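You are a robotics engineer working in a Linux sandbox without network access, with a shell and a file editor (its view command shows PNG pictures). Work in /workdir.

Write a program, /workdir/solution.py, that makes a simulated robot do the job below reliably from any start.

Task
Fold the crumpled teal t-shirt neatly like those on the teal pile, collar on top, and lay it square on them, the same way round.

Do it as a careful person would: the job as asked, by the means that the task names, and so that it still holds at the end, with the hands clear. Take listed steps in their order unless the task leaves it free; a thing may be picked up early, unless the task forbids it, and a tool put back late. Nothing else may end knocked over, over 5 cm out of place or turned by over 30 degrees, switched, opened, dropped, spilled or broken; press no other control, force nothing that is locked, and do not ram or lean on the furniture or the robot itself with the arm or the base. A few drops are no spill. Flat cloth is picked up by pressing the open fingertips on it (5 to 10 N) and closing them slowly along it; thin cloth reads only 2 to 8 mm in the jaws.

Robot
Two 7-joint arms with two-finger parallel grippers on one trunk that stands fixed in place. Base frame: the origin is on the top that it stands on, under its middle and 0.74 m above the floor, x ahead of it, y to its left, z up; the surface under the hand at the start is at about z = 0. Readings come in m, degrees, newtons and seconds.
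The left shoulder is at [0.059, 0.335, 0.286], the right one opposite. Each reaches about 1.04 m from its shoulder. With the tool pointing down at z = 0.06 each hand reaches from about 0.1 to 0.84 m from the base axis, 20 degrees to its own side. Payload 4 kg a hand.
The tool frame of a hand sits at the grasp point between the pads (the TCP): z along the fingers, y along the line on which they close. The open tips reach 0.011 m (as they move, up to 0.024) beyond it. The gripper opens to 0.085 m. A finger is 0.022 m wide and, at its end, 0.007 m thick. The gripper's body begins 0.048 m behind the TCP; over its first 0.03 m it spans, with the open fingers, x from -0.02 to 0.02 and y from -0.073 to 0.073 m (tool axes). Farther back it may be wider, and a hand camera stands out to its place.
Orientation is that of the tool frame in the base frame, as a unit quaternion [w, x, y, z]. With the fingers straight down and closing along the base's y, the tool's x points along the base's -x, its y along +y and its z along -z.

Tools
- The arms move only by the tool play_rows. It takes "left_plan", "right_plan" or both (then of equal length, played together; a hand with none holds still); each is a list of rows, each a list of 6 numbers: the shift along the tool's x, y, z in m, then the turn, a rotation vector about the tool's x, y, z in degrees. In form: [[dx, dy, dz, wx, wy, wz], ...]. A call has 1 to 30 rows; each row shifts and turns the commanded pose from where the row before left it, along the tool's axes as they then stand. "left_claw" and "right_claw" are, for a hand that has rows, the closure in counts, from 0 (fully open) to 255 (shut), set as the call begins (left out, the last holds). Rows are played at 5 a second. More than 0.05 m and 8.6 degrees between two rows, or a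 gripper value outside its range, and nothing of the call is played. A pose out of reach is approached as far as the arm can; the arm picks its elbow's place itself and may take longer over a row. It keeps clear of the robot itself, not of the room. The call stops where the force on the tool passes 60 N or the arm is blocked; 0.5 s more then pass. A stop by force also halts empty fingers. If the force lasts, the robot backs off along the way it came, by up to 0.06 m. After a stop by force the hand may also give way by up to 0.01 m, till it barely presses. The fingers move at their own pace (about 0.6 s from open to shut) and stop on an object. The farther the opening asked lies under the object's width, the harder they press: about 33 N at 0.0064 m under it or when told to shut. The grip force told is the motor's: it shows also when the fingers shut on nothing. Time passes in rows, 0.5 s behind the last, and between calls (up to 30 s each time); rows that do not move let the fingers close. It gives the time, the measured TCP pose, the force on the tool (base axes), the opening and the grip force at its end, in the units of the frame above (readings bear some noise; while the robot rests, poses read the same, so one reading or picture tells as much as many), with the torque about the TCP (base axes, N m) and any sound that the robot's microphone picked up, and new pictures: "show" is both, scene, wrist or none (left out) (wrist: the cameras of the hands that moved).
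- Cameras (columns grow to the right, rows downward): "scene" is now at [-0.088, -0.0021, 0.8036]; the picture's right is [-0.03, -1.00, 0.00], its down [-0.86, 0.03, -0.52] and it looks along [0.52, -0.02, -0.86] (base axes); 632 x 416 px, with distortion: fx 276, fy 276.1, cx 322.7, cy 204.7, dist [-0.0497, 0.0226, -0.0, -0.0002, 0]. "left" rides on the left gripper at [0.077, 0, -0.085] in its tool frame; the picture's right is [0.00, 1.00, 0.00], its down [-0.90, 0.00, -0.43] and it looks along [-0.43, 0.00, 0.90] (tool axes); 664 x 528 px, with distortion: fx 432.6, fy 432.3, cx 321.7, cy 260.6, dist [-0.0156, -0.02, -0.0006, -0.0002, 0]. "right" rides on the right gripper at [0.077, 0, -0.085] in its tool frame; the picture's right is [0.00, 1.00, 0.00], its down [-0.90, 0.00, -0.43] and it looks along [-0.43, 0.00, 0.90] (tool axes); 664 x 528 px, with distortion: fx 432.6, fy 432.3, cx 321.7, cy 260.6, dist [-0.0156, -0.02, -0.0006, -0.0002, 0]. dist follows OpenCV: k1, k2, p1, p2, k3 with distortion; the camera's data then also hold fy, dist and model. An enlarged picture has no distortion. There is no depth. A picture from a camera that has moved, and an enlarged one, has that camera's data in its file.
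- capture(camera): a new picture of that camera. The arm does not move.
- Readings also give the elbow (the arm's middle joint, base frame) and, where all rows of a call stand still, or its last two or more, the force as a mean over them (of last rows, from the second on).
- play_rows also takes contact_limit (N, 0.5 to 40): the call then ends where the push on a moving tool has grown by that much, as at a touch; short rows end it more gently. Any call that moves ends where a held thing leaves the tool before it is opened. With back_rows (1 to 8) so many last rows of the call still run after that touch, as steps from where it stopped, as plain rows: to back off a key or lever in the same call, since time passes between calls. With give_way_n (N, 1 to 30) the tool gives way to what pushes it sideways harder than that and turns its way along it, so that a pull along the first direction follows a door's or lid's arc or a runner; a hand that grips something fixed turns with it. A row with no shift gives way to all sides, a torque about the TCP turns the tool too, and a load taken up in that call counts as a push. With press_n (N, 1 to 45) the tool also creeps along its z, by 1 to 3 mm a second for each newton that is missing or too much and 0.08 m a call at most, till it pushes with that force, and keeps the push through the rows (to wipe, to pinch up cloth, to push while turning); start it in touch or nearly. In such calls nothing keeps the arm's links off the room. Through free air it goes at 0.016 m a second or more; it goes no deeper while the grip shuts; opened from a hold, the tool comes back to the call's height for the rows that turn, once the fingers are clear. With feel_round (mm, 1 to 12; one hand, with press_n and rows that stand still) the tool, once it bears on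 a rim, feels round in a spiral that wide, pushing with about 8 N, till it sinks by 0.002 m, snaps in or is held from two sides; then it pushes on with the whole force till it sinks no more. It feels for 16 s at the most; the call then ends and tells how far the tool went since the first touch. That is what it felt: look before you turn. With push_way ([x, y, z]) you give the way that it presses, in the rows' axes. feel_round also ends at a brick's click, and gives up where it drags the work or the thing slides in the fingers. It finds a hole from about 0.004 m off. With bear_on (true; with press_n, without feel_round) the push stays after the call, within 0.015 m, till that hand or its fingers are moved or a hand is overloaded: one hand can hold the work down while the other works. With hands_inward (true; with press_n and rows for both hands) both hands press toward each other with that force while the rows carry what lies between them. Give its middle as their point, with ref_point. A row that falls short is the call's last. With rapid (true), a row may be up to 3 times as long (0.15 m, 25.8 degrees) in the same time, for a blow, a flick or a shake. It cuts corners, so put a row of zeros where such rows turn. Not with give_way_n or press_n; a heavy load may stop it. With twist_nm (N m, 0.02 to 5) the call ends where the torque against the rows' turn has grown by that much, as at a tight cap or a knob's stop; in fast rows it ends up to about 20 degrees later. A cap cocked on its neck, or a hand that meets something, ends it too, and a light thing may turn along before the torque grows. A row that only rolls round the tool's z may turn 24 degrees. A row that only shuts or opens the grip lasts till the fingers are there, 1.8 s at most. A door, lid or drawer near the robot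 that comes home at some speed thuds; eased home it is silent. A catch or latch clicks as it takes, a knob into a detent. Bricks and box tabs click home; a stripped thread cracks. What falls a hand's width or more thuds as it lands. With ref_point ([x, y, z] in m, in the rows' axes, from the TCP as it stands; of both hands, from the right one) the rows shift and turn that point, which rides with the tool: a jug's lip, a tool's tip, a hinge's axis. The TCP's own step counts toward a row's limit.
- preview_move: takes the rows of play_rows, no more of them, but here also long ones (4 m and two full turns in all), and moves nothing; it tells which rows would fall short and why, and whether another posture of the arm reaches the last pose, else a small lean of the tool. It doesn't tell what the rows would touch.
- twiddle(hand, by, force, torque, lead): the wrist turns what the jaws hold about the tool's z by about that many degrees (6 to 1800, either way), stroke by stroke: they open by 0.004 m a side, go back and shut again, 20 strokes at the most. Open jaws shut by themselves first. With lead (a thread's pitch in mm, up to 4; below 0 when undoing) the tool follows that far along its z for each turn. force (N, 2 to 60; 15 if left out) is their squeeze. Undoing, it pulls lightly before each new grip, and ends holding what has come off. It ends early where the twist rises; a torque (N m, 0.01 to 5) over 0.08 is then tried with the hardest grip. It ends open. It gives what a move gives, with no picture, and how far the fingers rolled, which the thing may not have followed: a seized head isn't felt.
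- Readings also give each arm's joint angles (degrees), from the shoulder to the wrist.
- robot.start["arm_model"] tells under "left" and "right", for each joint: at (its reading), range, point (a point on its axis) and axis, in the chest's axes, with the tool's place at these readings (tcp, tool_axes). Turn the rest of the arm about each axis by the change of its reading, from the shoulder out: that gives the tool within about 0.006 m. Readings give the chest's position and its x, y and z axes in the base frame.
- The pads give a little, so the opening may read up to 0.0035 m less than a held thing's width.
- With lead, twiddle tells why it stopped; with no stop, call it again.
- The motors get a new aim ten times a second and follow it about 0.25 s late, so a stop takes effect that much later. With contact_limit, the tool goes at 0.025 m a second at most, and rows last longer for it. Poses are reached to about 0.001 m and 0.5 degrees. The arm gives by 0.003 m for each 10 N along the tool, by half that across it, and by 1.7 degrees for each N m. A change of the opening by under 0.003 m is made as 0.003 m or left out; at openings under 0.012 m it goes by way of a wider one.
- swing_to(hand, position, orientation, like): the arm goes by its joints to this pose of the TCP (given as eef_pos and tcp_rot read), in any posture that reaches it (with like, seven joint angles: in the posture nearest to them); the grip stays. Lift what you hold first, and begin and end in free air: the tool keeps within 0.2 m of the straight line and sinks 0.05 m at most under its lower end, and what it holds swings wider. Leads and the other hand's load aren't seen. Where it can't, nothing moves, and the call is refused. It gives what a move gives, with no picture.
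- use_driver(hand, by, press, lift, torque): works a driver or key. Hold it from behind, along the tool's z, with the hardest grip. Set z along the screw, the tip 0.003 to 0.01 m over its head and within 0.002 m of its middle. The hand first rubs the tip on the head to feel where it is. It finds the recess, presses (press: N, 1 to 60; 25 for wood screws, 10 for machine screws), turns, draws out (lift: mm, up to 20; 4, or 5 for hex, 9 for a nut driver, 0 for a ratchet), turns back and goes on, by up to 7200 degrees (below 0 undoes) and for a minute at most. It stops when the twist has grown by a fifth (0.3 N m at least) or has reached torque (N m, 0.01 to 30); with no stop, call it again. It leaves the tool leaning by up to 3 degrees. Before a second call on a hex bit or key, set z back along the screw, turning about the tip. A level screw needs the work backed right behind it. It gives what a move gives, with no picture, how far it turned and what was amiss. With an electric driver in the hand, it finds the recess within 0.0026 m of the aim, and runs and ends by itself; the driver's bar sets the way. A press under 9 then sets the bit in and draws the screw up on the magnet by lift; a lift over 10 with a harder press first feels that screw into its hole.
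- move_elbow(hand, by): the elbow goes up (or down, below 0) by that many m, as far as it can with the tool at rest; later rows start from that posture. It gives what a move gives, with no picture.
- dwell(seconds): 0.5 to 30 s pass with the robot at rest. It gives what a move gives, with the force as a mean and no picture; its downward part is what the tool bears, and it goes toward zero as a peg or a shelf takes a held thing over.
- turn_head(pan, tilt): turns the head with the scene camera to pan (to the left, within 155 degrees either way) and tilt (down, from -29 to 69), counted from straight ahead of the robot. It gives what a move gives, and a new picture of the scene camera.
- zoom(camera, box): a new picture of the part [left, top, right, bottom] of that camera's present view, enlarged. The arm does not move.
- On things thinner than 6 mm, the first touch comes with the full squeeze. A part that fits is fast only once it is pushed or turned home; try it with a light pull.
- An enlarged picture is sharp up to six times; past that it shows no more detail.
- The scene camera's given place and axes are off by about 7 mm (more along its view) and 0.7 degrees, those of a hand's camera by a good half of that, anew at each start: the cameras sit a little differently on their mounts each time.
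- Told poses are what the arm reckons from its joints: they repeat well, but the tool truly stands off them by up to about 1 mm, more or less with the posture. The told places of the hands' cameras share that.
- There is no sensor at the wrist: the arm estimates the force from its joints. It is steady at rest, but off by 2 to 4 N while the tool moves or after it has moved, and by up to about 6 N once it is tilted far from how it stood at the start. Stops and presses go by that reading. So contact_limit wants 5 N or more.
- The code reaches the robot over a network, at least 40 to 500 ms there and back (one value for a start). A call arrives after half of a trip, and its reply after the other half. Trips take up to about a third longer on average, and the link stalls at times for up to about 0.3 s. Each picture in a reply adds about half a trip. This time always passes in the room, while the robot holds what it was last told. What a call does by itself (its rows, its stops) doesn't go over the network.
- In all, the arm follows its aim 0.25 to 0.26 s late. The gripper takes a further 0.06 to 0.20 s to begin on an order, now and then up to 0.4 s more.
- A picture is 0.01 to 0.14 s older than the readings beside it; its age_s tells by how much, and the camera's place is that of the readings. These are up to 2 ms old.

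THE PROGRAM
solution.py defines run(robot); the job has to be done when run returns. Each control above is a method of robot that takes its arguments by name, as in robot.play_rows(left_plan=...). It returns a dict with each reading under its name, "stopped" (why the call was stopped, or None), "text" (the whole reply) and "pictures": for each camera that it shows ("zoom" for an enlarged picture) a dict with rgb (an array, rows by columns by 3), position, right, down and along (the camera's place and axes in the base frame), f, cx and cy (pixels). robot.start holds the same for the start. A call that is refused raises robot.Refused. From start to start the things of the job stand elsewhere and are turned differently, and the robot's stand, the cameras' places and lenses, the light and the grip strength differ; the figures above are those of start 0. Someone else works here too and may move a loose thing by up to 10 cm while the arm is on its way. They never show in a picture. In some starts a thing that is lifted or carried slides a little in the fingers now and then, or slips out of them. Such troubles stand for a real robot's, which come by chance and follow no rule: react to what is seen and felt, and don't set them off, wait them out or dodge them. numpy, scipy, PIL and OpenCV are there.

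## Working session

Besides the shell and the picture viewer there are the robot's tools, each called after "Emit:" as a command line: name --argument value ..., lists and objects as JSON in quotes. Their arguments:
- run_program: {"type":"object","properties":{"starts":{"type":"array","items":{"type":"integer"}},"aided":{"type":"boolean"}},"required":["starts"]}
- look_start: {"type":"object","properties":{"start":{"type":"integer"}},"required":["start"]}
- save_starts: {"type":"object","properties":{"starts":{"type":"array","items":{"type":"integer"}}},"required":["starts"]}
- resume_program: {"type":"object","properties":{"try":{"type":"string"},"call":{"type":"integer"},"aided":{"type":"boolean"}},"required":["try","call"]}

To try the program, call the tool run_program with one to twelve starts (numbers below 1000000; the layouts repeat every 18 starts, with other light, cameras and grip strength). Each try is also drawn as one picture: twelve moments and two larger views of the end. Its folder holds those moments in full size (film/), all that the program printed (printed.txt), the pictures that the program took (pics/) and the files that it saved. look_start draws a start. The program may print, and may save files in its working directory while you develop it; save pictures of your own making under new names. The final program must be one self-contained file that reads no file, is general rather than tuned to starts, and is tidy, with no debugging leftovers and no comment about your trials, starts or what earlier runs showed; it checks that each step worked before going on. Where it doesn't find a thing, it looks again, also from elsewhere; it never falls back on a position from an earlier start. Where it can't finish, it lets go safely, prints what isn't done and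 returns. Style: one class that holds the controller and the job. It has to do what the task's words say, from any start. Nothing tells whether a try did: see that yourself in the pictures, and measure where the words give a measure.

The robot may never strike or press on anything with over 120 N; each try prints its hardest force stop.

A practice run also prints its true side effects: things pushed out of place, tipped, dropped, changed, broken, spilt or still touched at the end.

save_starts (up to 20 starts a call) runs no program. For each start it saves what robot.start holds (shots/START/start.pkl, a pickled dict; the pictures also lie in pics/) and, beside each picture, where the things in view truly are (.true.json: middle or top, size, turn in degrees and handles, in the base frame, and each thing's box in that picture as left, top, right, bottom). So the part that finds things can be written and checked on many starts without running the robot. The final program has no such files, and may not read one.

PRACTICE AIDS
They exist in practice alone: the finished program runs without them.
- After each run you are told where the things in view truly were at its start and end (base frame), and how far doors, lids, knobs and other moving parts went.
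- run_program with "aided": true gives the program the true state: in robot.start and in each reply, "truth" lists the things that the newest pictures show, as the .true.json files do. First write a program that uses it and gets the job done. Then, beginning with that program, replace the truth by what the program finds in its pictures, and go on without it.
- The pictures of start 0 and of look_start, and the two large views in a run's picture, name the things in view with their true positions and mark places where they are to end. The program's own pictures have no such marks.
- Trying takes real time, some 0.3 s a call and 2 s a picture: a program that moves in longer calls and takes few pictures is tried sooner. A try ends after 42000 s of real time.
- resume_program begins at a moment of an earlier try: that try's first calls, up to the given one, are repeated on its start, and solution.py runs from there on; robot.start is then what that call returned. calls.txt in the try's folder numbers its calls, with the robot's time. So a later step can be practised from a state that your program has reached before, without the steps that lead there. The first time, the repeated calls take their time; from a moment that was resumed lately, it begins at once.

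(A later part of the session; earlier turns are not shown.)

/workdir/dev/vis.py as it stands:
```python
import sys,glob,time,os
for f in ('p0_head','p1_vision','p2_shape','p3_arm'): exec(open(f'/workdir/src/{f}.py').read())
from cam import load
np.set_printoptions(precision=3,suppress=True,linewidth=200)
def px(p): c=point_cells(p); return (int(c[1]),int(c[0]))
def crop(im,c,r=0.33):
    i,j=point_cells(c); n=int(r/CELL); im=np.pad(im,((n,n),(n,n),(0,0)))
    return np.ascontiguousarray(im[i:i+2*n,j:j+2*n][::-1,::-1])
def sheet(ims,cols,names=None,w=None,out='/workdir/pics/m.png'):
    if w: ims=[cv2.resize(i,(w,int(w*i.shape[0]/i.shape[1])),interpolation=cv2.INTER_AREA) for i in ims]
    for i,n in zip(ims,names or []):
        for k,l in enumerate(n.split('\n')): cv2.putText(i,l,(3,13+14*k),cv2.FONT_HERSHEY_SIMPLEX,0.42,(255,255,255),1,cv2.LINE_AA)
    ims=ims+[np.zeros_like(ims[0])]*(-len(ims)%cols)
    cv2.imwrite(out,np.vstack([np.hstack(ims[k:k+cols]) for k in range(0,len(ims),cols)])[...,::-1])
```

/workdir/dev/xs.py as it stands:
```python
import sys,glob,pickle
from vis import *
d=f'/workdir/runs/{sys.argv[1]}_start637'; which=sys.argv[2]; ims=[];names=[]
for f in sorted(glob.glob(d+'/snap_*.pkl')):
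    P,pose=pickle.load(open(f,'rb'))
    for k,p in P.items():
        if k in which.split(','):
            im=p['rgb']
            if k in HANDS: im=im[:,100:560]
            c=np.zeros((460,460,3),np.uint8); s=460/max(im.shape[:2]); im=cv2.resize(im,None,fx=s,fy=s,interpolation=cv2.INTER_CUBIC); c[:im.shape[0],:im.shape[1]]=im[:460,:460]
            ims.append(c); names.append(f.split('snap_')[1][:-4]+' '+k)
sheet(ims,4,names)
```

View /workdir/pics/m1.png

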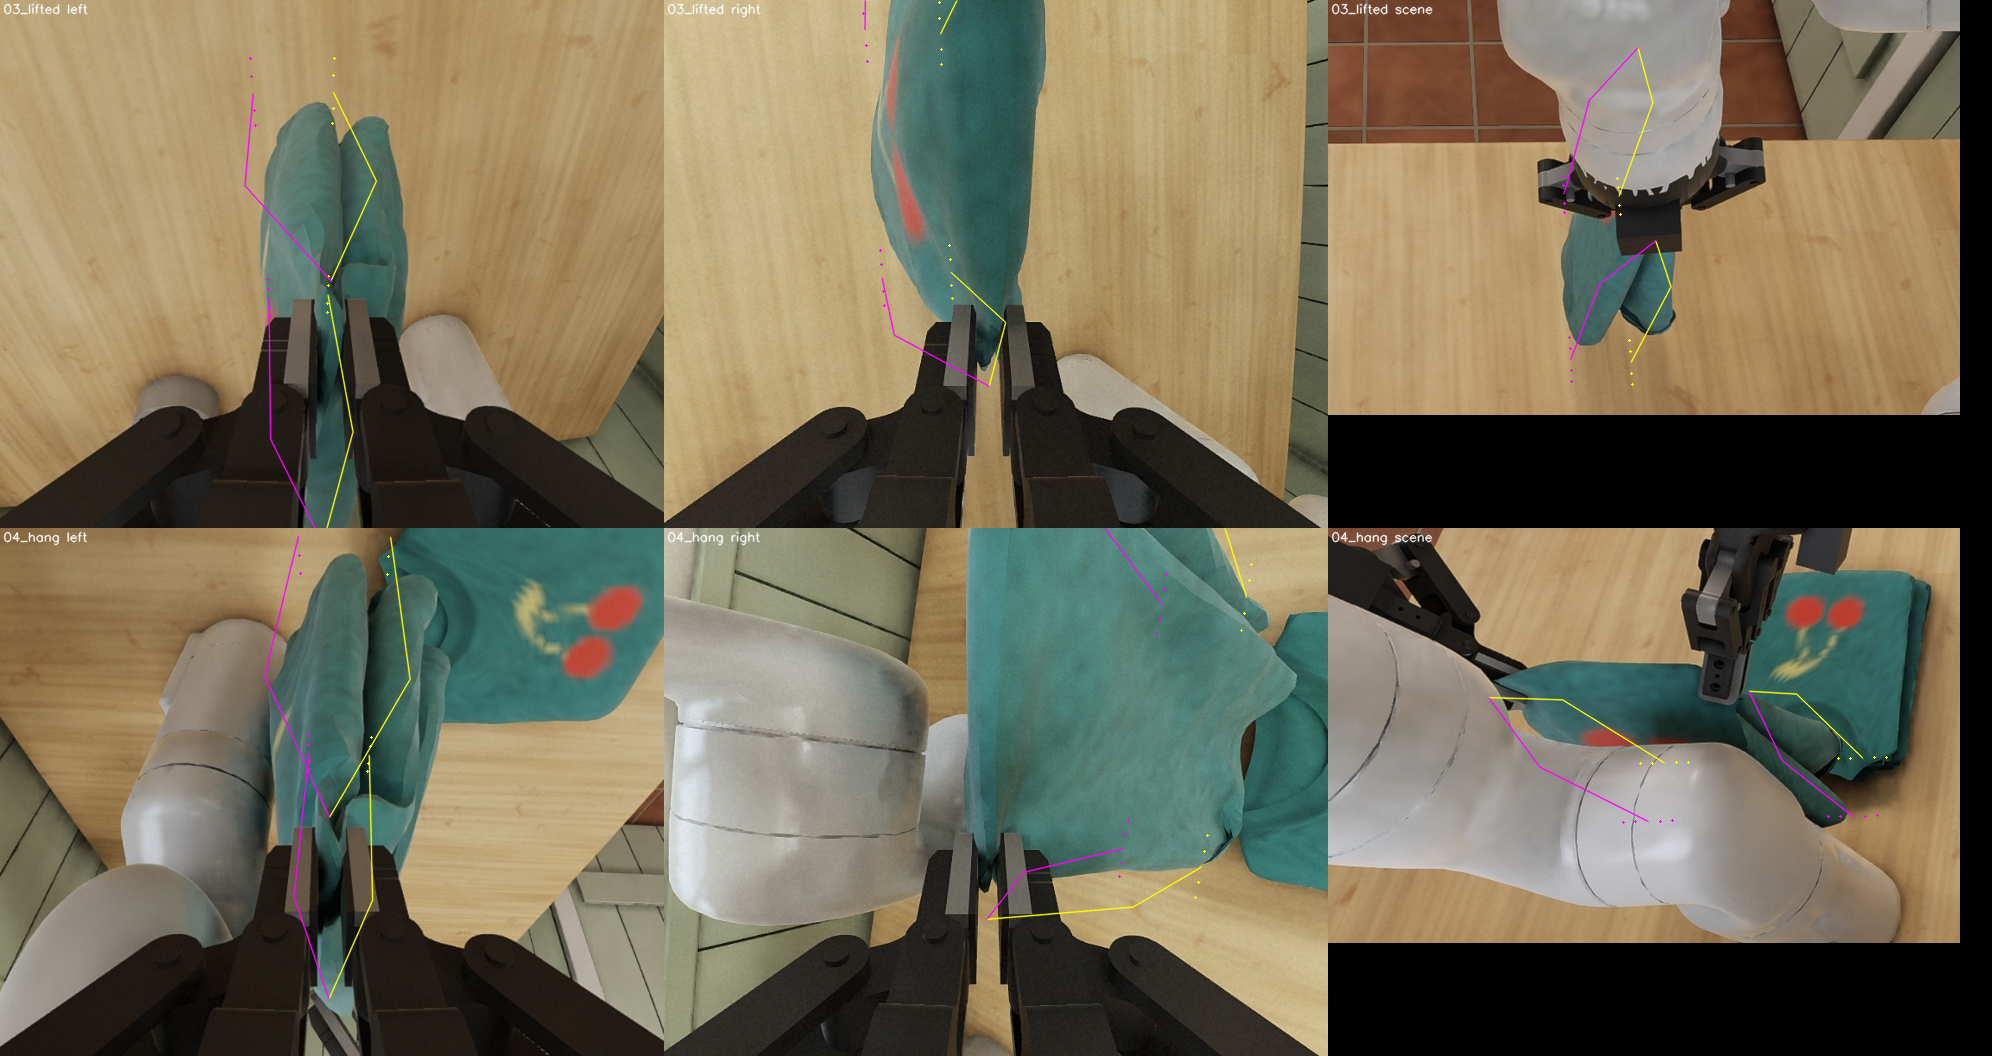

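View /workdir/pics/m2.png

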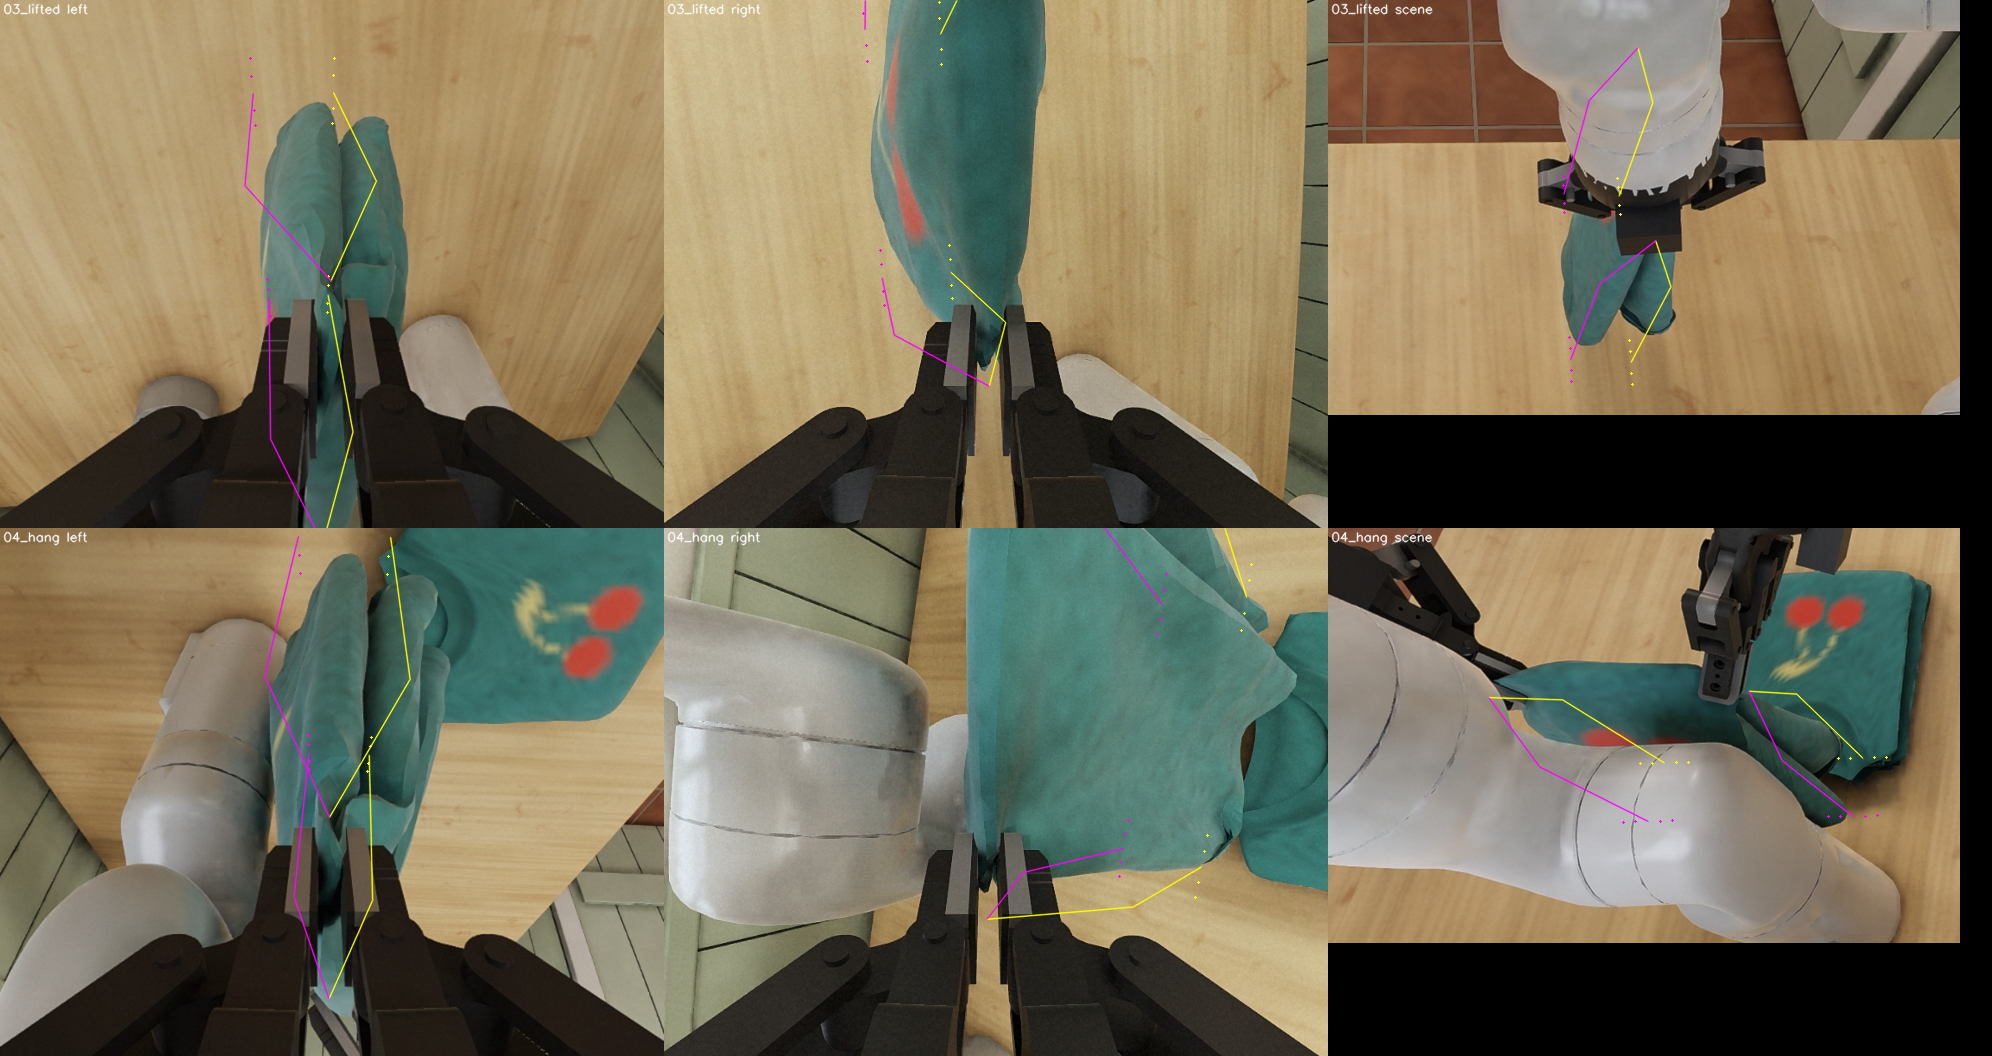

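```bash
cd /workdir/dev; python3 xs.py 015 scene,top; cp ../pics/m.png ../pics/m1.png; python3 xs.py 015 left,right; cp ../pics/m.png ../pics/m2.png; cat ../runs/015_start637/log.txt | cut -c1-220 | tail -70
```

```text
1 capture {'camera': 'scene'}
poses {'left': array([  0.37 ,   0.349,   0.33 , -99.817,  -0.06 ,   0.249]), 'right': array([  0.37 ,  -0.35 ,   0.33 , -20.394,   0.359,   0.052])}
2 t=302.4 w=11 n=14  l: [ 0.386 -0.028  0.07 ] [-3. -4.  0.] F[-0.  1. -1.] o=0.0437 e[0.25 0.15 0.61] j[ 45  39  -2  92  -2  52 -42] r: [ 0.255 -0.021  0.069] [-3. 22. -1.] F[-1. -1.  1.] o=0.0445 e[ 0.12 -0.15  0.66] j
3 t=303.6 w=31 n=3  l: [ 0.385 -0.03   0.005] [-3. -4. -0.] F[-2. -1.  9.] o=0.044 e[0.28 0.12 0.58] j[ 44  46  -2  95  -2  42 -41] r: [ 0.255 -0.022  0.006] [-3. 22. -1.] F[-1.  1.  5.] o=0.0445 e[ 0.11 -0.08  0.62] j[ 
4 t=305.7 w=118 n=1  l: [ 0.387 -0.029  0.007] [-3. -4. -0.] F[ 2. -0. 10.] o=0.0067 e[0.28 0.12 0.58] j[ 44  46  -2  95  -2  42 -41] r: [ 0.255 -0.022  0.007] [-3. 22. -1.] F[0. 1. 7.] o=0.0067 e[ 0.11 -0.08  0.62] j[  
5 t=308.4 w=220 n=10  l: [ 0.378 -0.173  0.277] [ -3. -10.  -5.] F[1. 1. 1.] o=0.0064 e[0.25 0.11 0.59] j[ 50  44  -4  43  -8  95 -50] r: [ 0.248 -0.168  0.277] [ -2.  15. -17.] F[ 2.  2. -1.] o=0.0064 e[ 0.06 -0.35  0.7
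6 t=314.0 w=409 n=25  l: [0.147 0.452 0.277] [ 91.  -3. -24.] F[-1. -1. -0.] o=0.0059 e[0.02 0.34 0.7 ] j[ -2  -6  62 116  -3  89 -27] r: [0.146 0.325 0.277] [ 91. -39.  22.] F[ 3. -1.  1.] o=0.0045 e[ 0.29 -0.1   0.55] 
7 t=315.2 w=454 n=3  l: [0.146 0.453 0.22 ] [ 91. -16.  -9.] F[1. 1. 0.] o=0.0059 e[0.03 0.34 0.7 ] j[  2  -5  45 126   7  76 -52] r: [0.146 0.324 0.225] [ 91. -45.  23.] F[2. 1. 3.] o=0.0045 e[ 0.32 -0.09  0.52] j[ 44  
8 capture {'camera': 'left'}
9 capture {'camera': 'right'}
10 zoom {'camera': 'scene', 'box': [25, 156, 233, 301]}
11 t=317.3 w=525 n=5  l: [0.206 0.454 0.193] [91. -6. -6.] F[-1. -1. -1.] o=0.0059 e[0.04 0.34 0.71] j[  4  -4  44 129   2  63 -53] r: [0.206 0.326 0.197] [ 91. -14.  20.] F[-2.  0.  1.] o=0.0039 e[ 0.23 -0.09  0.58] j[ 
12 capture {'camera': 'left'}
13 capture {'camera': 'right'}
14 zoom {'camera': 'scene', 'box': [49, 156, 233, 279]}
15 t=319.4 w=596 n=5  l: [0.293 0.456 0.143] [ 91. -14.  -3.] F[ 0. -0. -0.] o=0.0059 e[0.2  0.32 0.68] j[  7  19  41 119  -9  60 -52] r: [0.292 0.328 0.145] [ 91. -14.  23.] F[ 1. -0. -0.] o=0.0039 e[ 0.29 -0.09  0.54] 
16 capture {'camera': 'left'}
17 capture {'camera': 'right'}
18 zoom {'camera': 'scene', 'box': [81, 145, 233, 279]}
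19 t=321.8 w=666 n=6  l: [0.363 0.458 0.055] [ 91. -15.  -6.] F[-1.  1.  2.] o=0.0064 e[0.32 0.34 0.62] j[ -1  38  32 111 -21  55 -46] r: [0.362 0.33  0.056] [ 91. -15.  20.] F[-1.  1.  4.] o=0.0039 e[ 0.33 -0.06  0.46] 
20 t=323.0 w=701 n=1  l: [0.363 0.457 0.054] [ 91. -15.  -6.] F[0. 1. 1.] o=0.0224 e[0.32 0.34 0.62] j[ -1  38  32 111 -21  55 -46] r: [0.362 0.33  0.055] [ 91. -15.  20.] F[2. 1. 1.] o=0.0224 e[ 0.33 -0.06  0.46] j[ 46 
21 t=325.3 w=743 n=8  l: [0.408 0.459 0.147] [91. -8. -6.] F[-1.  0. -0.] o=0.0224 e[0.26 0.33 0.66] j[  1  27  34 104 -18  65 -50] r: [0.408 0.331 0.149] [91. -8. 21.] F[ 2. -1.  0.] o=0.0221 e[ 0.31 -0.06  0.5 ] j[ 48 
22 t=329.8 w=755 n=19  l: [0.37 0.35 0.33] [91. -0.  0.] F[1. 0. 0.] o=0.0224 e[0.06 0.34 0.71] j[ 26  -1  29  99   1  82 -88] r: [ 0.37  -0.351  0.33 ] [91.  0.  0.] F[-0.  1.  1.] o=0.0221 e[ 0.06 -0.34  0.71] j[-22   
23 swing_to {'hand': 'left', 'position': [0.37, 0.35, 0.35400000000000004], 'orientation': [-0.0, 0.6997817949517611, 0.7143566612372922, 0.0], 'like': [-4, 0, 0, 98, 0, 82, -91.18100000000007]}
24 swing_to {'hand': 'right', 'position': [0.37, -0.35, 0.35400000000000004], 'orientation': [-0.0, 0.6997817949517611, 0.7143566612372922, 0.0], 'like': [-4, 0, 0, 98, 0, 82, 91.18100000000007]}
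25 t=335.7 w=768 n=7  l: [0.314 0.362 0.344] [135. -12.  12.] F[ 1. -0.  0.] o=0.0851 e[0.07 0.33 0.71] j[  29    1   24   97   10   95 -141]
26 capture {'camera': 'left'}
SAY end square False collar -0.032 left [0.083 0.092] right [0.088 0.105] along -0.004 0.231 mark [ 0.01  -0.001]
27 t=341.3 w=785 n=21  l: [0.236 0.36  0.122] [ 1. -6. -0.] F[-2. -0.  1.] o=0.0 e[0.08 0.33 0.71] j[ 13   3  24 141   0  42  10]
28 t=342.4 w=796 n=2  l: [0.235 0.361 0.071] [ -2. -12.  -5.] F[ 0. -1. -1.] o=0.0 e[0.2  0.33 0.68] j[  4  18  22 140 -13  37  30]
29 t=344.4 w=861 n=9 stopped in row 7 (left hand): the force on the tool changed  l: [0.237 0.36  0.052] [ -2. -12.  -5.] F[ 0. -0.  4.] o=0.0 e[0.22 0.33 0.68] j[  2  22  20 141 -16  32  33]
   touched [  0.237   0.36    0.052  -1.844 -11.9    -4.63 ] [  0.236   0.361   0.051  -1.819 -12.153  -4.617]
30 t=347.1 w=917 n=10  l: [0.236 0.336 0.112] [ 1. -9. -0.] F[-1.  0.  0.] o=0.0 e[0.11 0.32 0.7 ] j[ 18   7  22 140  -4  43   6]
31 t=352.0 w=926 n=21  l: [0.294 0.433 0.343] [-104.   -4.  -17.] F[ 2.  1. -1.] o=0.0851 e[0.07 0.34 0.71] j[ -7   2  31  97 -11  96 143]
32 capture {'camera': 'left'}
SAY stroke square True collar -0.005 left [0.082 0.096] right [0.084 0.088] along 0.002 0.234 mark [0.015 0.009]
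33 t=357.5 w=941 n=21  l: [0.244 0.434 0.12 ] [ 1. -0.  0.] F[ 0. -1. -1.] o=0.0235 e[0.08 0.34 0.71] j[ -4   3  27 141  -2  37  31]
34 t=358.5 w=951 n=2  l: [0.244 0.434 0.07 ] [ 1. -9. -0.] F[-1.  1.  1.] o=0.0235 e[0.2  0.34 0.68] j[ -2  19  28 138  -8  33  35]
35 t=360.4 w=1001 n=9 stopped in row 7 (left hand): the force on the tool changed  l: [0.244 0.434 0.054] [ 1. -9. -0.] F[ 0. -1.  3.] o=0.0235 e[0.22 0.35 0.68] j[ -4  22  26 140 -11  29  37]
   touched [ 0.244  0.434  0.054  1.149 -9.058 -0.32 ] [ 0.244  0.434  0.051  1.181 -8.998 -0.185]
36 t=361.4 w=1022 n=1  l: [0.244 0.434 0.054] [ 1. -9. -0.] F[-1.  0.  2.] o=0.002 e[0.22 0.35 0.68] j[ -4  22  26 140 -11  29  38]
37 capture {'camera': 'left'}
38 t=363.0 w=1057 n=4  l: [0.239 0.455 0.059] [ 4. -6. -1.] F[-0. -2.  1.] o=0.002 e[0.2  0.36 0.68] j[-10  20  26 140 -12  28  42]
39 capture {'camera': 'left'}
40 t=364.4 w=1096 n=1  l: [0.239 0.456 0.059] [ 4. -6. -0.] F[-1.  0.  1.] o=0.0179 e[0.2  0.36 0.68] j[-11  20  26 141 -12  27  42]
41 t=366.0 w=1151 n=5  l: [0.239 0.481 0.114] [ 1. -0.  0.] F[-1.  0. -2.] o=0.0179 e[0.11 0.35 0.7 ] j[-16   7  28 138  -5  36  46]
42 t=370.9 w=1165 n=21  l: [0.294 0.432 0.343] [-105.   -4.  -16.] F[-0.  1.  1.] o=0.0848 e[0.07 0.34 0.71] j[-15   1  23  97 -11  96 143]
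43 capture {'camera': 'left'}
SAY tug square False collar -0.046 left [0.083 0.096] right [0.091 0.115] along 0.005 0.234 mark [ 0.029 -0.018]
44 t=373.4 w=1175 n=7  l: [0.37  0.348 0.329] [-100.   -0.    0.] F[-1. -1. -1.] o=0.0848 e[0.06 0.34 0.71] j[  2   0   5  98   0  82 103]
45 swing_to {'hand': 'right', 'position': [0.37, -0.35, 0.35400000000000004], 'orientation': [-0.0, 0.7010806289087532, 0.7130820091468492, 0.0], 'like': [-4, 0, 0, 98, 0, 82, 90.97246513253307]}
```

View /workdir/pics/m1.png

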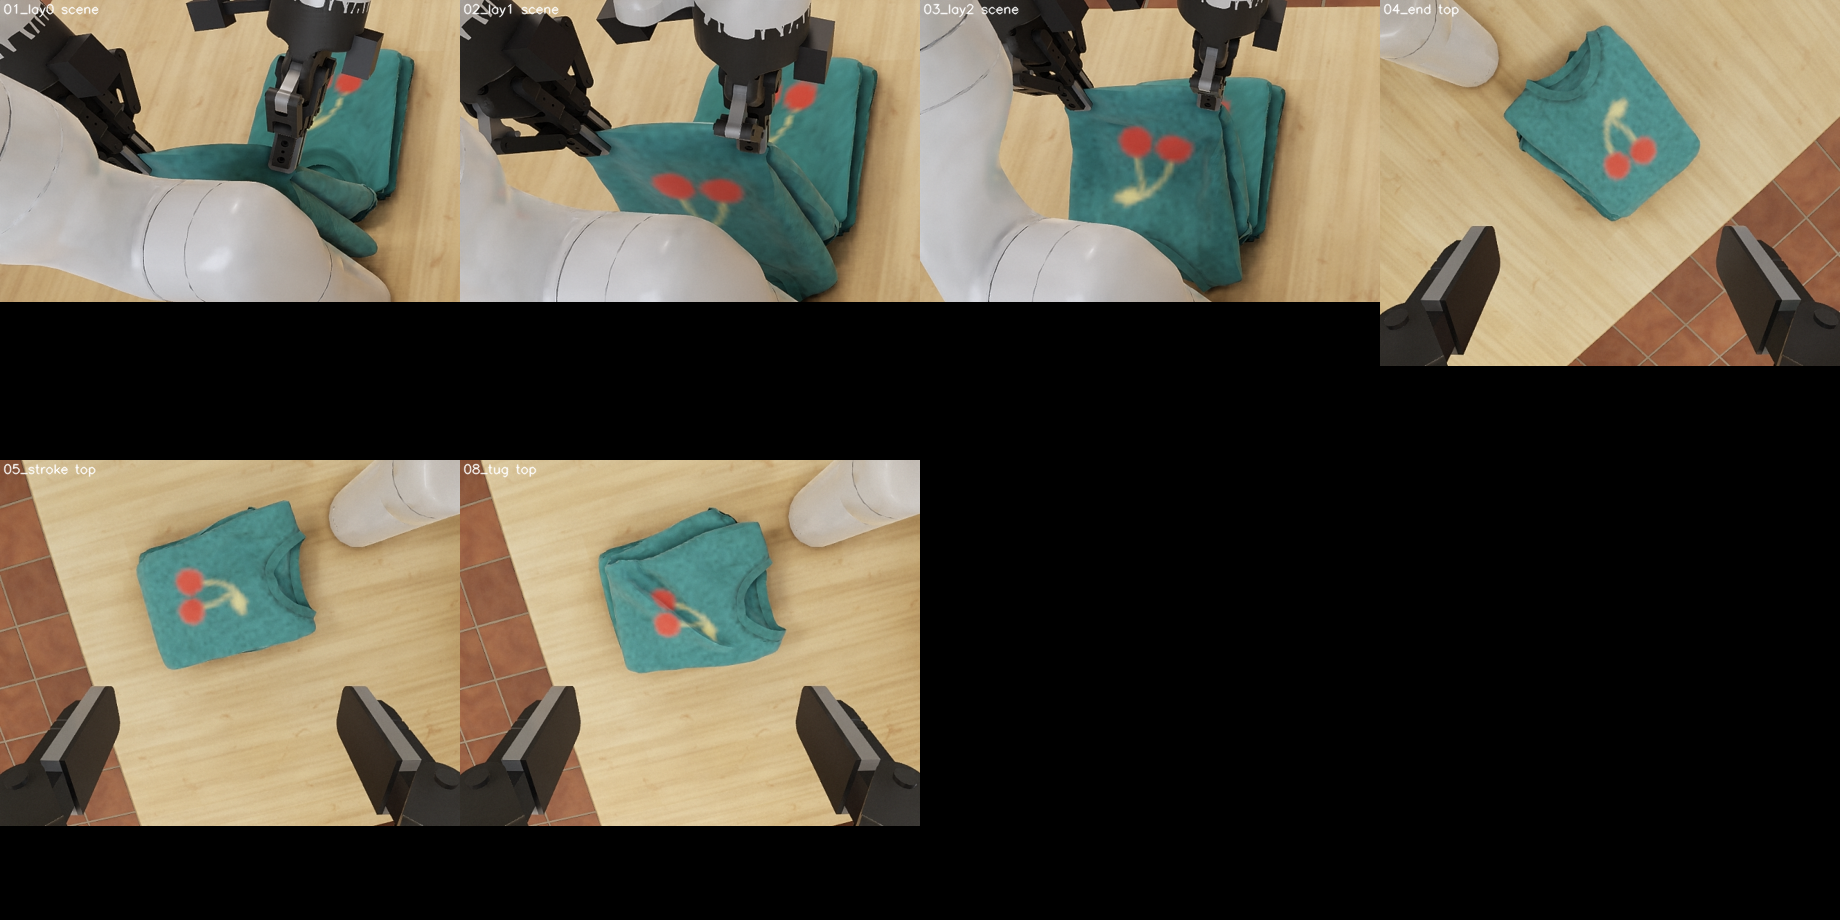

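View /workdir/pics/m2.png

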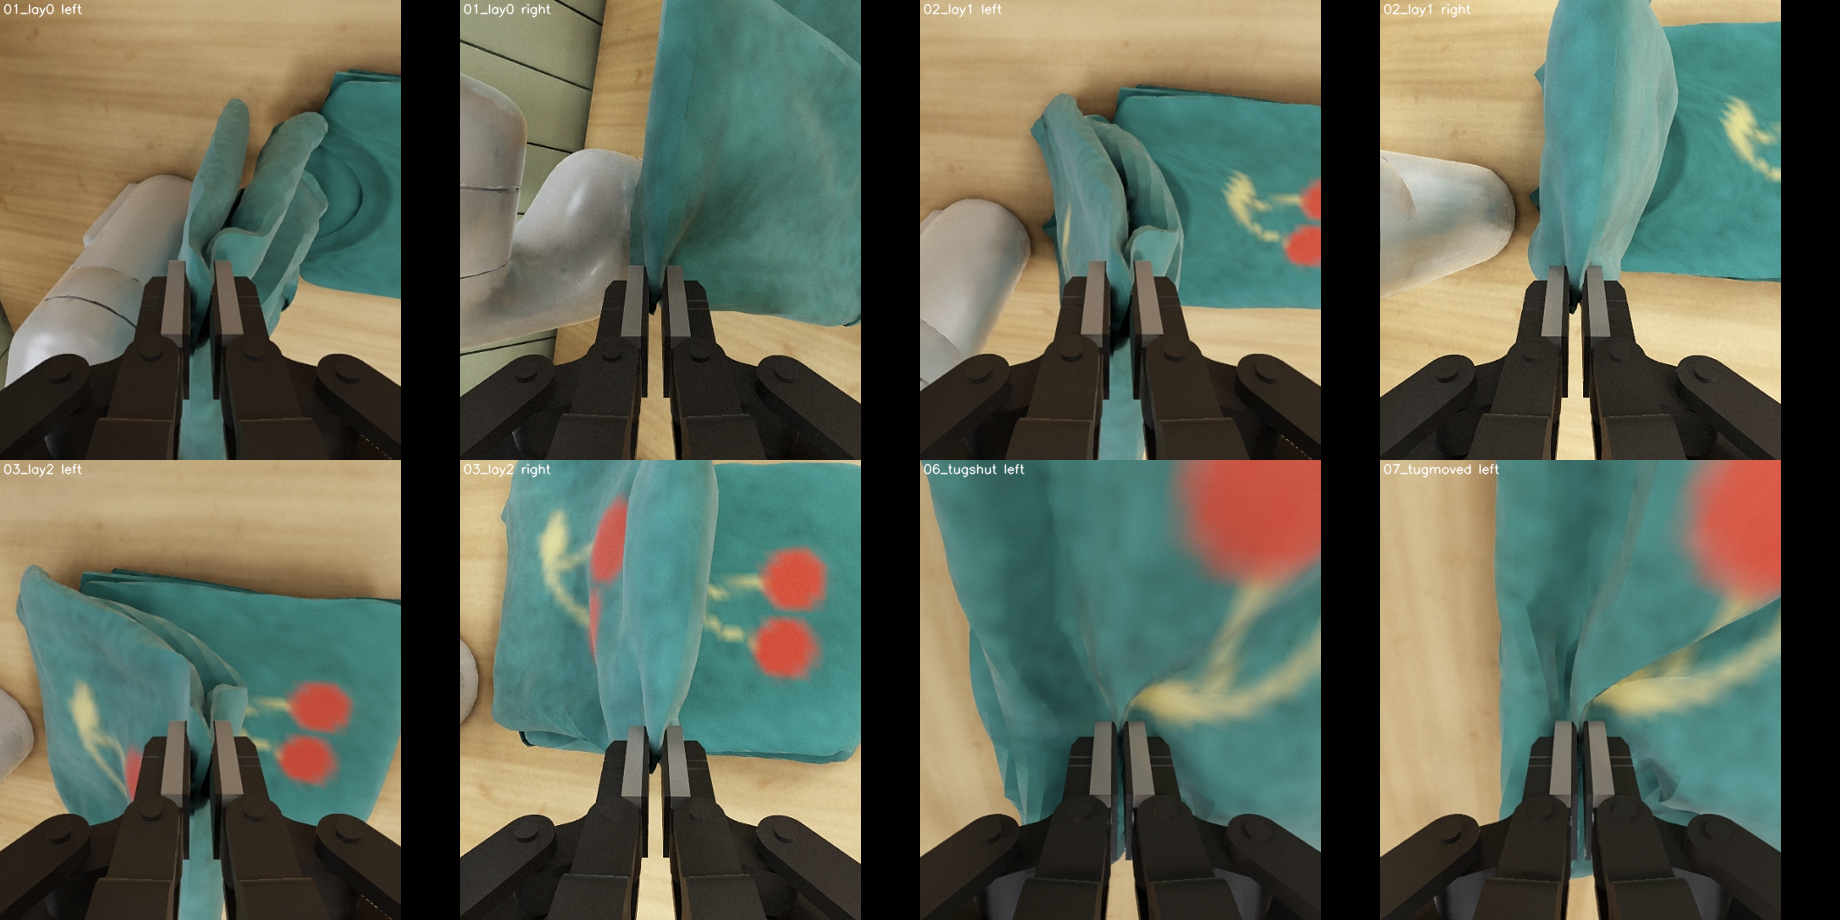

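```bash
cd /workdir/src; cat p0_head.py; sed -n 1,330p p4_class.py
```

```text
"""Folds a crumpled t-shirt and lays it on the pile of folded ones.

Lengths are in m and angles in degrees, all in the base frame. A hand's pose is the vector
[x, y, z, azimuth, lean_x, lean_y]: the place of the shut fingertips, the side to which the hand's
camera stands out (the fingers close across it) and the lean of the fingers from straight down.
"""
import contextlib
import itertools
from types import SimpleNamespace

import cv2
import numpy as np
from scipy import ndimage, optimize
from scipy.spatial.transform import Rotation

HANDS = ('left', 'right')
SIDE = {'left': 1.0, 'right': -1.0}

# Top views: a row is a step along x and a column a step along y.
CELL = 0.0015
CORNER = np.array([-0.3, -0.96])
SHAPE = (800, 1280)

EDGE_STEP = 0.002

# The robot
TIP = 0.024                     # shut fingertips beyond the TCP
FULL_OPENING = 0.0855
UPPER_ARM, FOREARM, HAND = 0.4208, 0.3143, 0.3335
CHEST = np.array([0, 0, 0.2858])
SHOULDER = {hand: CHEST + [0.06, 0.33 * SIDE[hand], 0] for hand in HANDS}
ROW_TURN = 8.0

# Balls (x, y, z, radius) that enclose a hand, in its tool axes from the fingertips, and the fixed parts.
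HAND_BALLS = np.array([[0, 0, -0.022, 0.02], [0, 0.032, -0.07, 0.03], [0, -0.032, -0.07, 0.03],
                       [0, 0, -0.115, 0.044], [0, 0, -0.17, 0.047], [0, 0, -0.25, 0.047], [0, 0, -HAND, 0.052],
                       [0.086, 0, -0.115, 0.034], [0.056, 0.028, -0.185, 0.026], [0.056, -0.028, -0.185, 0.026]])
TRUNK_BALLS = np.array([[0.06, y, z, radius] for y in (0.33, -0.33)
                        for z, radius in ((0.03, 0.05), (0.09, 0.05), (0.15, 0.05), (0.22, 0.055), (0.286, 0.065))]
                       + [[0, 0, 0.04, 0.048], [0.03, 0, 0.115, 0.036], [-0.09, 0, 0.8, 0.08]]
                       + [[-0.02 - 0.08 * z, 0, z, 0.042] for z in np.arange(0.14, 0.75, 0.08)])

COMFORTS = (0.025, 0.05)        # the margins below which a pose begins to cost, in a first and a second planning
LEAST_MARGINS = (0.0, -0.008)   # the margins that a way is tried with

# How readily a pose gives way: degrees of azimuth, of lean toward the camera's side and of lean across it.
RIGID = 0.01
PINCHING = (18.0, 18.0, 2.0)
CARRYING = (35.0, 30.0, 30.0)
LANDING = (25.0, 20.0, 20.0)
GRABBING = (45.0, 18.0, 2.0)
DANGLING = (90.0, 40.0, 40.0)
LIFTING = [PINCHING] + [CARRYING] * 5
LAYING = [CARRYING] * 7 + [LANDING] * 3
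FOLDING = [PINCHING] + [LANDING] * 7 + [CARRYING]
PILING = [(10, 22, 2)] + [(12, 25, 25)] * 2 + [(15, 40, 40)] * 7 + [(10, 35, 25)] * 3 + [(15, 40, 40)] * 2
PARK = {hand: np.array([0.37, 0.35 * SIDE[hand], 0.33, 0, 0, 0]) for hand in HANDS}

# The t-shirt, spread out
SHIRT_LENGTH, SHIRT_WIDTH = 0.432, 0.316
HEM_WIDTH, CUFF_WIDTH = 0.295, 0.095
LAYER = 0.0009
# How far it hangs from one tip, from two tips and from its hem
LINE_DEPTH, SPREAD_DEPTH, HEM_DEPTH = 0.44, 0.31, 0.415

# Pinches at an edge: the opening of the jaws and how far inside the edge their middle is
HEM_PINCH, SIDE_PINCH, STRIP_PINCH, PACKET_PINCH = (0.028, 0.008), (0.028, 0.007), (0.034, 0.01), (0.044, 0.013)
TAPER = 0.007                   # how much farther in a side is folded at the shoulder, where the fold opens a little

# The job
SIZE_TOLERANCE = 0.021
STICKING_OUT = 0.014
MOST_LAYS = 6                   # lays in a row, after which the shirt is drawn out anew
UNREACHABLE = 80.0              # the cost of a place where a step is out of reach
LAST_RESTART = 850.0            # the time after which a shirt that lies askew is left on the pile
TIME_LIMIT, STEP_LIMIT = 1250.0, 80

class ShirtFolder:
    """The controller and the job. A step that goes wrong raises RuntimeError; the job then lets go and looks again."""

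    def __init__(self, robot):
        self.robot = robot
        self.reply = robot.start
        self.mounts = {name: np.zeros(6) for name in ('scene', *HANDS)}
        self.pose = {}
        for hand in HANDS:
            forearm = bearing(np.subtract(self.reply[f'{hand}_eef_pos'], self.reply[f'{hand}_elbow']))
            self.pose[hand] = read_pose(self.reply, hand, forearm - SIDE[hand] * self.joints(hand)[6])
        self.holding = set()
        # How far it is from each place to where a wall may stand and to the pile, and how high the pile is
        self.space = SimpleNamespace(walls=np.ones(SHAPE), pile=np.ones(SHAPE), top=0.0)
        self.scene = self.seen = self.table = self.room = self.pile = self.hub = self.expected = self.places = None
        self.place = self.collar_angle = None       # known from the time that the shirt has been laid out flat
        self.folding = self.on_pile = False
        self.roughness = np.inf                     # that of the last flat lay since the shirt was drawn out
        self.draws = self.lays = self.flat_lays = self.setbacks = 0

    # ------------------------------------------------------------ moving

    @property
    def width(self):
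        """The width to fold the shirt to; it spreads a little as it is laid on the pile."""
        return self.pile.width - 0.013

    @property
    def length(self):
        """The length to fold the shirt to; it too grows a little."""
        return self.pile.length - 0.01

    @property
    def grips(self):
        """How far left of its middle the hands take an end of the shirt once its sides are folded."""
        return np.array([1, -1]) * (self.width / 2 - 0.02)

    def joints(self, hand):
        return np.array(self.reply[f'{hand}_joint angles'])

    def move(self, ways, step=0.048, opening=None, **options):
        """Plays the rows that lead each hand through its poses; with a contact_limit a touch ends them."""
        if opening is not None:
            options.update({f'{hand}_claw': round(255 * (1 - opening / FULL_OPENING)) for hand in ways})
        ahead = in_rows(self.pose, ways, step)
        shortfalls = 0
        while shortfalls < 4 and (count := min(30, len(next(iter(ahead.values()))))):
            rows = {f'{hand}_plan': rows_between([self.pose[hand], *poses[:count]]) for hand, poses in ahead.items()}
            self.reply = self.robot.play_rows(**rows, **options)
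            if not self.reply['stopped'] and 'out of reach' not in self.reply['text']:
                self.pose.update({hand: poses[count - 1] for hand, poses in ahead.items()})
                ahead = {hand: poses[count:] for hand, poses in ahead.items()}
                continue
            self.read_poses(ways)
            if self.reply['stopped']:
                if 'contact_limit' in options:
                    return
                raise RuntimeError(self.reply['stopped'])
            shortfalls += 1
            scale = [1, 1, 1, 0.002, 0.002, 0.002]
            off = sum(distance(poses[:count] * scale, self.pose[hand] * scale) for hand, poses in ahead.items())
            rest = {hand: poses[off.argmin() + 1 + shortfalls:] for hand, poses in ahead.items()}
            ahead = in_rows(self.pose, rest, step)
        if max(distance(self.pose[hand][:3], way[-1][:3]) for hand, way in ways.items()) > 0.025:
            raise RuntimeError('a hand fell short of its pose')

    def read_poses(self, hands):
        self.pose.update({hand: read_pose(self.reply, hand, self.pose[hand][3]) for hand in hands})

    def set_jaws(self, hands, opening):
        self.move({hand: [self.pose[hand]] for hand in hands}, opening=opening)

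    def is_clear(self, legs, least):
        """Whether the arms keep this margin, or the one that they have now, in going these ways one after the other."""
        poses = {hand: self.pose[hand][None] for hand in HANDS}
        for ways in legs:
            rows = in_rows({hand: poses[hand][-1] for hand in ways}, ways, 0.04)
            count = len(next(iter(rows.values())))
            poses = {hand: np.vstack([poses[hand], rows.get(hand, poses[hand][[-1] * count])]) for hand in HANDS}
        models = self.robot.start['arm_model']
        arms = [followed(hand, poses[hand], self.space, models[hand], self.joints(hand)) for hand in HANDS]
        balls, margins = zip(*arms)
        margins = np.column_stack([*margins, gap(*balls) - 0.004])
        return (margins > np.minimum(least, margins[0] - 0.002)).all()

    def candidates(self, choices, give, leasts=LEAST_MARGINS, tries=None, **options):
        """Pairs of a plan for these choices and a margin to try it with, in order; a tight margin adds to the cost."""
        for comfort in COMFORTS:
            found = plans(choices, give, self.pose, self.space, comfort, **options)[:tries]
            yield from sorted(itertools.product(found, leasts), key=lambda pair: pair[0].cost - 3000 * pair[1])

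    def first_clear(self, choices, give, trouble, **options):
        """The easiest plan for these choices that the arms can follow from where they are."""
        for plan, least in self.candidates(choices, give, **options):
            if self.is_clear([plan.tracks], least):
                return plan
        raise RuntimeError(trouble)

    def route(self, goals, least, then=()):
        """Legs that take empty hands to their goals, together or in turn; None if they or the ways then are blocked."""
        orders = [[list(goals)]]
        if len(goals) > 1:
            orders += [[[hand] for hand in order] for order in itertools.permutations(goals)]
        for order in orders:
            at, legs = dict(self.pose), []
            for hands in order:
                arches = {hand: orbit(hand, at[hand], goals[hand], 6) for hand in hands}
                for arch in arches.values():
                    arch[:, 2] = np.maximum(arch[:, 2], 0.12)
                arches = plans([(arches, 0)], [CARRYING] * 6, at, self.space, least=-np.inf)[0].tracks
                legs.append({hand: [*arches[hand], goals[hand]] for hand in hands})
                at.update({hand: goals[hand] for hand in hands})
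            if self.is_clear(legs, least):
                return legs if not then or self.is_clear([*legs, *then], least) else None
        return None

    def go(self, goals, opening=None):
        """Takes empty hands to their goals; False if there is no clear way."""
        legs = next(filter(None, (self.route(goals, least) for least in LEAST_MARGINS)), [])
        for leg in legs:
            self.move(leg, opening=opening)
        return bool(legs)

    def approach(self, choices, give, leasts=LEAST_MARGINS, tries=8):
        """The easiest plan for these choices that has a clear way, with the legs that lead above its start; or None."""
        above = [0, 0, 0.07, 0, 0, 0]
        choices = [({hand: np.vstack([track[0] + above, track]) for hand, track in tracks.items()}, extra)
                   for tracks, extra in choices]
        for plan, least in self.candidates(choices, [give[0], *give], leasts, tries, regrip=True):
            legs = self.route({hand: track[0] for hand, track in plan.tracks.items()}, least, then=[plan.tracks])
            if legs:
                tracks = {hand: track[1:] for hand, track in plan.tracks.items()}
                return SimpleNamespace(legs=legs, tracks=tracks, choice=plan.choice, cost=plan.cost)
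        return None

    def park(self):
        """Takes the empty hands out of the scene camera's view of the work, with their elbows up."""
        goals = {hand: PARK[hand] + [0, 0, 0, np.clip(self.pose[hand][3], -100, 100), 0, 0]
                 for hand in HANDS if hand not in self.holding}
        away = {hand: goal for hand, goal in goals.items() if distance(self.pose[hand][:3], goal[:3]) > 0.01}
        if away and self.go(away):
            self.read_poses(away)
        for hand, goal in goals.items():
            if distance(self.pose[hand][:3], goal[:3]) > 0.01 or abs(self.joints(hand)[2]) > 15:
                axes = tool_axes(goal)
                self.reply = self.robot.swing_to(hand=hand, position=(goal[:3] - TIP * axes[:, 2]).tolist(),
                                                 orientation=np.roll(Rotation.from_matrix(axes).as_quat(), 1).tolist(),
                                                 like=[-4, 0, 0, 98, 0, 82, float(-SIDE[hand] * goal[3])])
                self.pose[hand] = read_pose(self.reply, hand, goal[3])

    def let_go(self):
        """Lowers what the hands hold onto the table, opens them and parks them."""
        hands = list(self.holding)
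        if hands:
            if max(self.pose[hand][2] for hand in hands) > 0.09:
                with contextlib.suppress(RuntimeError):
                    self.lower(hands)
            self.set_jaws(hands, 0.05)
            self.holding.clear()
        low = {hand: [pose + [0, 0, 0.12 - pose[2], 0, 0, 0]] for hand, pose in self.pose.items() if pose[2] < 0.1}
        if low:
            self.move(low)
        self.park()

    def lower(self, hands):
        """Brings these hands down over the middle of the free table, or as near to it as they get."""
        over = self.hub - np.mean([self.pose[hand][:2] for hand in hands], 0)

        def track(pose, share):
            return np.array([[*(pose[:2] + share * over), z, pose[3], 0, 0] for z in (max(pose[2], 0.2), 0.07)])

        choices = [({hand: track(self.pose[hand], share) for hand in hands}, 30 * (1 - share))
                   for share in (1, 0.6, 0.3, 0)]
        self.move(self.first_clear(choices, [DANGLING] * 2, 'the hands cannot come down', least=-0.02).tracks)

    # ------------------------------------------------------------ holding cloth

    def pinch(self, plan, opening, shape, layers=2, base=0.0):
        """Pinches the cloth at the start of a plan's tracks."""
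        if not plan:
            raise RuntimeError('the hands cannot reach the cloth there')
        for leg in plan.legs:
            self.move(leg, opening=opening)
        if shape and self.setbacks < 3 and self.has_moved(shape):
            raise RuntimeError('the shirt has been moved')
        ways = {}
        for hand, track in plan.tracks.items():
            low = base - 0.0043 + 0.7 * LAYER * layers + corner_drop(track[0])
            ways[hand] = [np.r_[track[0, :2], low + above, track[0, 3:]] for above in (0.025, 0.006, 0)]
        self.move(ways)
        self.holding |= set(ways)
        self.set_jaws(ways, 0)
        self.check_hold()

    def check_hold(self):
        if any(self.reply[f'{hand}_opening'] < 0.0009 for hand in self.holding):
            raise RuntimeError('a hand has no cloth')

    def carry(self, tracks, step=0.045):
        self.move(tracks, step)
        self.check_hold()

    def set_down(self, tracks, opening, step=0.045):
        """Carries the cloth along withdrawn tracks, lets go of it and parks."""
        tracks = {hand: track + np.outer(corner_drop(track), [0, 0, 1, 0, 0, 0]) for hand, track in tracks.items()}
        self.carry({hand: track[:-2] for hand, track in tracks.items()}, step)
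        self.set_jaws(tracks, opening)
        self.holding.clear()
        self.move({hand: track[-2:] for hand, track in tracks.items()}, 0.02)
        self.park()

    # ------------------------------------------------------------ looking

    def capture(self, camera):
        return remounted(self.robot.capture(camera=camera)['pictures'][camera], self.mounts[camera])

    def aim_head(self, pan):
        self.reply = self.robot.turn_head(pan=pan, tilt=62)
        self.scene = self.reply['pictures']['scene']

    def overviews(self, *pans):
        """Scene pictures with the head at these pans; it ends straight ahead."""
        pictures = []
        for pan in pans:
            self.aim_head(pan)
            pictures.append(self.capture('scene'))
        if pans[-1]:
            self.aim_head(0)
        return pictures

    def zoom(self, points):
        """An enlarged scene picture that shows these points."""
        pixels = project(self.scene, points)
        size = np.array(self.scene['rgb'].shape[1::-1]) - 1
        box = np.r_[np.clip(pixels.min(0), 0, size - 40), np.clip(pixels.max(0), 40, size)]
        picture = self.robot.zoom(camera='scene', box=[int(value) for value in box])['pictures']['zoom']
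        return remounted(picture, self.mounts['scene'])

    def zoom_round(self, centre, radius):
        return self.zoom(at_height(ring(centre, radius), 0.0))

    def look_down(self, point, angle=None):
        """A picture from a hand's camera straight above this point; with an angle, its long side runs that way."""
        choices = []
        for hand, turn in itertools.product(HANDS, range(-150, 180, 30)):
            azimuth = bearing(point - SHOULDER[hand][:2]) + turn
            pose = np.r_[point, 0.47, azimuth, 17 * heading(azimuth)]
            pose[:3] -= tool_axes(pose) @ [0.077, 0, -0.085 - TIP]
            if angle is None or abs(heading(azimuth) @ heading(angle)) < 0.4:
                choices.append(({hand: pose[None]}, 0))
        for plan in plans(choices, [(RIGID, 4, 4)], self.pose, self.space):
            (hand, track), = plan.tracks.items()
            if self.go({hand: track[0]}, FULL_OPENING):
                return self.capture(hand)
        raise RuntimeError('no camera gets above that place')

    def other_views(self):
        """Pictures of the table from further places, for a thing that has not been found."""
        yield from self.overviews(45, -45)
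        for point in ([0.3, 0.55], [0.3, -0.55], [0.3, 0.15], [0.3, -0.15]):
            if sample(self.table, point) > 0:
                picture = self.look_down(np.array(point))
                self.park()
                yield picture

    def shapes_in(self, picture, z, least=0.008, beside_pile=False):
        """The teal things that a picture shows on the table, taken to lie at height z; the largest first."""
        image = top_view(picture, z)
        unseen = morph(image.max(-1) == 0, cv2.MORPH_DILATE, 0.005)
        if beside_pile:
            rays = np.vstack([at_height(self.pile.corners, top) for top in (0, self.pile.top)]) - picture['position']
            hidden = picture['position'] + rays * (z - picture['position'][2]) / rays[:, 2:]
            image[morph(filled(hidden[:, :2]), cv2.MORPH_DILATE, 0.012)] = 0
        masks = [mask for mask in cloth_patches(image, least) if np.median(self.table[mask]) > 0]
        shapes = [shape_of(mask, image) for mask in masks]
        for shape in shapes:
            shape.z, shape.whole = z, not (shape.mask & unseen).any()
        return shapes

    def find_shirt(self):
        """The shirt's shape on the table; the smaller it is, the higher its edges are taken to lie."""
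        def pictures():
            yield self.zoom_round(self.expected, 0.33)
            yield self.zoom_round(self.hub, 0.7)
            yield from self.other_views()

        for picture in pictures():
            for shirt in self.shapes_in(picture, 0.004, beside_pile=True)[:1]:
                if not shirt.whole or picture['f'] < 450:
                    picture = self.zoom_round(shirt.centre, 0.38)
                height = np.clip(0.0005 / shirt.area, 0.004, 0.012)
                shirt = (self.shapes_in(picture, height, beside_pile=True) or [shirt])[0]
                self.expected = shirt.centre
                return shirt
        raise RuntimeError('the shirt is nowhere in sight')

    def seen_from_above(self, frame):
        """The frame of a folded shirt, measured from straight above, where its thickness does not distort it."""
        picture = self.look_down(frame.shape.centre, frame.angle)
        self.park()
        for shape in self.shapes_in(picture, frame.shape.z, beside_pile=True)[:1]:
            if shape.whole and 0.82 < shape.area / frame.shape.area < 1.1:
                return SimpleNamespace(**{**vars(squared_up(shape, frame.angle)), 'shape': frame.shape})
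        return frame

    def has_moved(self, shape):
        """Whether cloth now shows where the picture of this shape had none."""
        now = self.shapes_in(self.zoom_round(shape.centre, 0.33), shape.z, 0.002, beside_pile=True)
        before = np.any([shape.mask, shape.image.max(-1) == 0, *cloth_patches(shape.image, 0.0005)], 0)
        before = morph(before, cv2.MORPH_DILATE, 0.006)
        return sum((other.mask & ~before).sum() for other in now) * CELL ** 2 > 0.0007

    def pile_has_moved(self):
        """Whether the pile's print lies elsewhere, or bare table shows where the pile stood."""
        picture, stood = self.zoom_round(self.pile.centre, 0.3), filled(self.pile.corners)
        marks = cell_points(np.argwhere(print_mask(top_view(picture, self.pile.top)) & stood))
        if len(marks) * CELL ** 2 > 0.7 * self.pile.printed and distance(marks.mean(0), self.pile.mark) > 0.016:
            return True
        return wood_mask(top_view(picture, self.pile.top / 2))[stood].mean() > 0.1

    # ------------------------------------------------------------ getting to know the table

    def calibrate(self):
        """Finds how the cameras sit on their mounts, from views of the table's grain; returns those views."""
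        views = []
        first = {hand: np.sign(self.pose[hand][3]) for hand in HANDS}
        for x, y, turn, lean in ((0.41, 0.24, 65, 0), (0.42, 0.22, 0, 15), (0.38, 0.25, -65, 0)):
            goals = {hand: np.array([x, y * SIDE[hand], 0.33, turn * first[hand], lean, 0]) for hand in HANDS}
            if not self.go(goals, FULL_OPENING):
```

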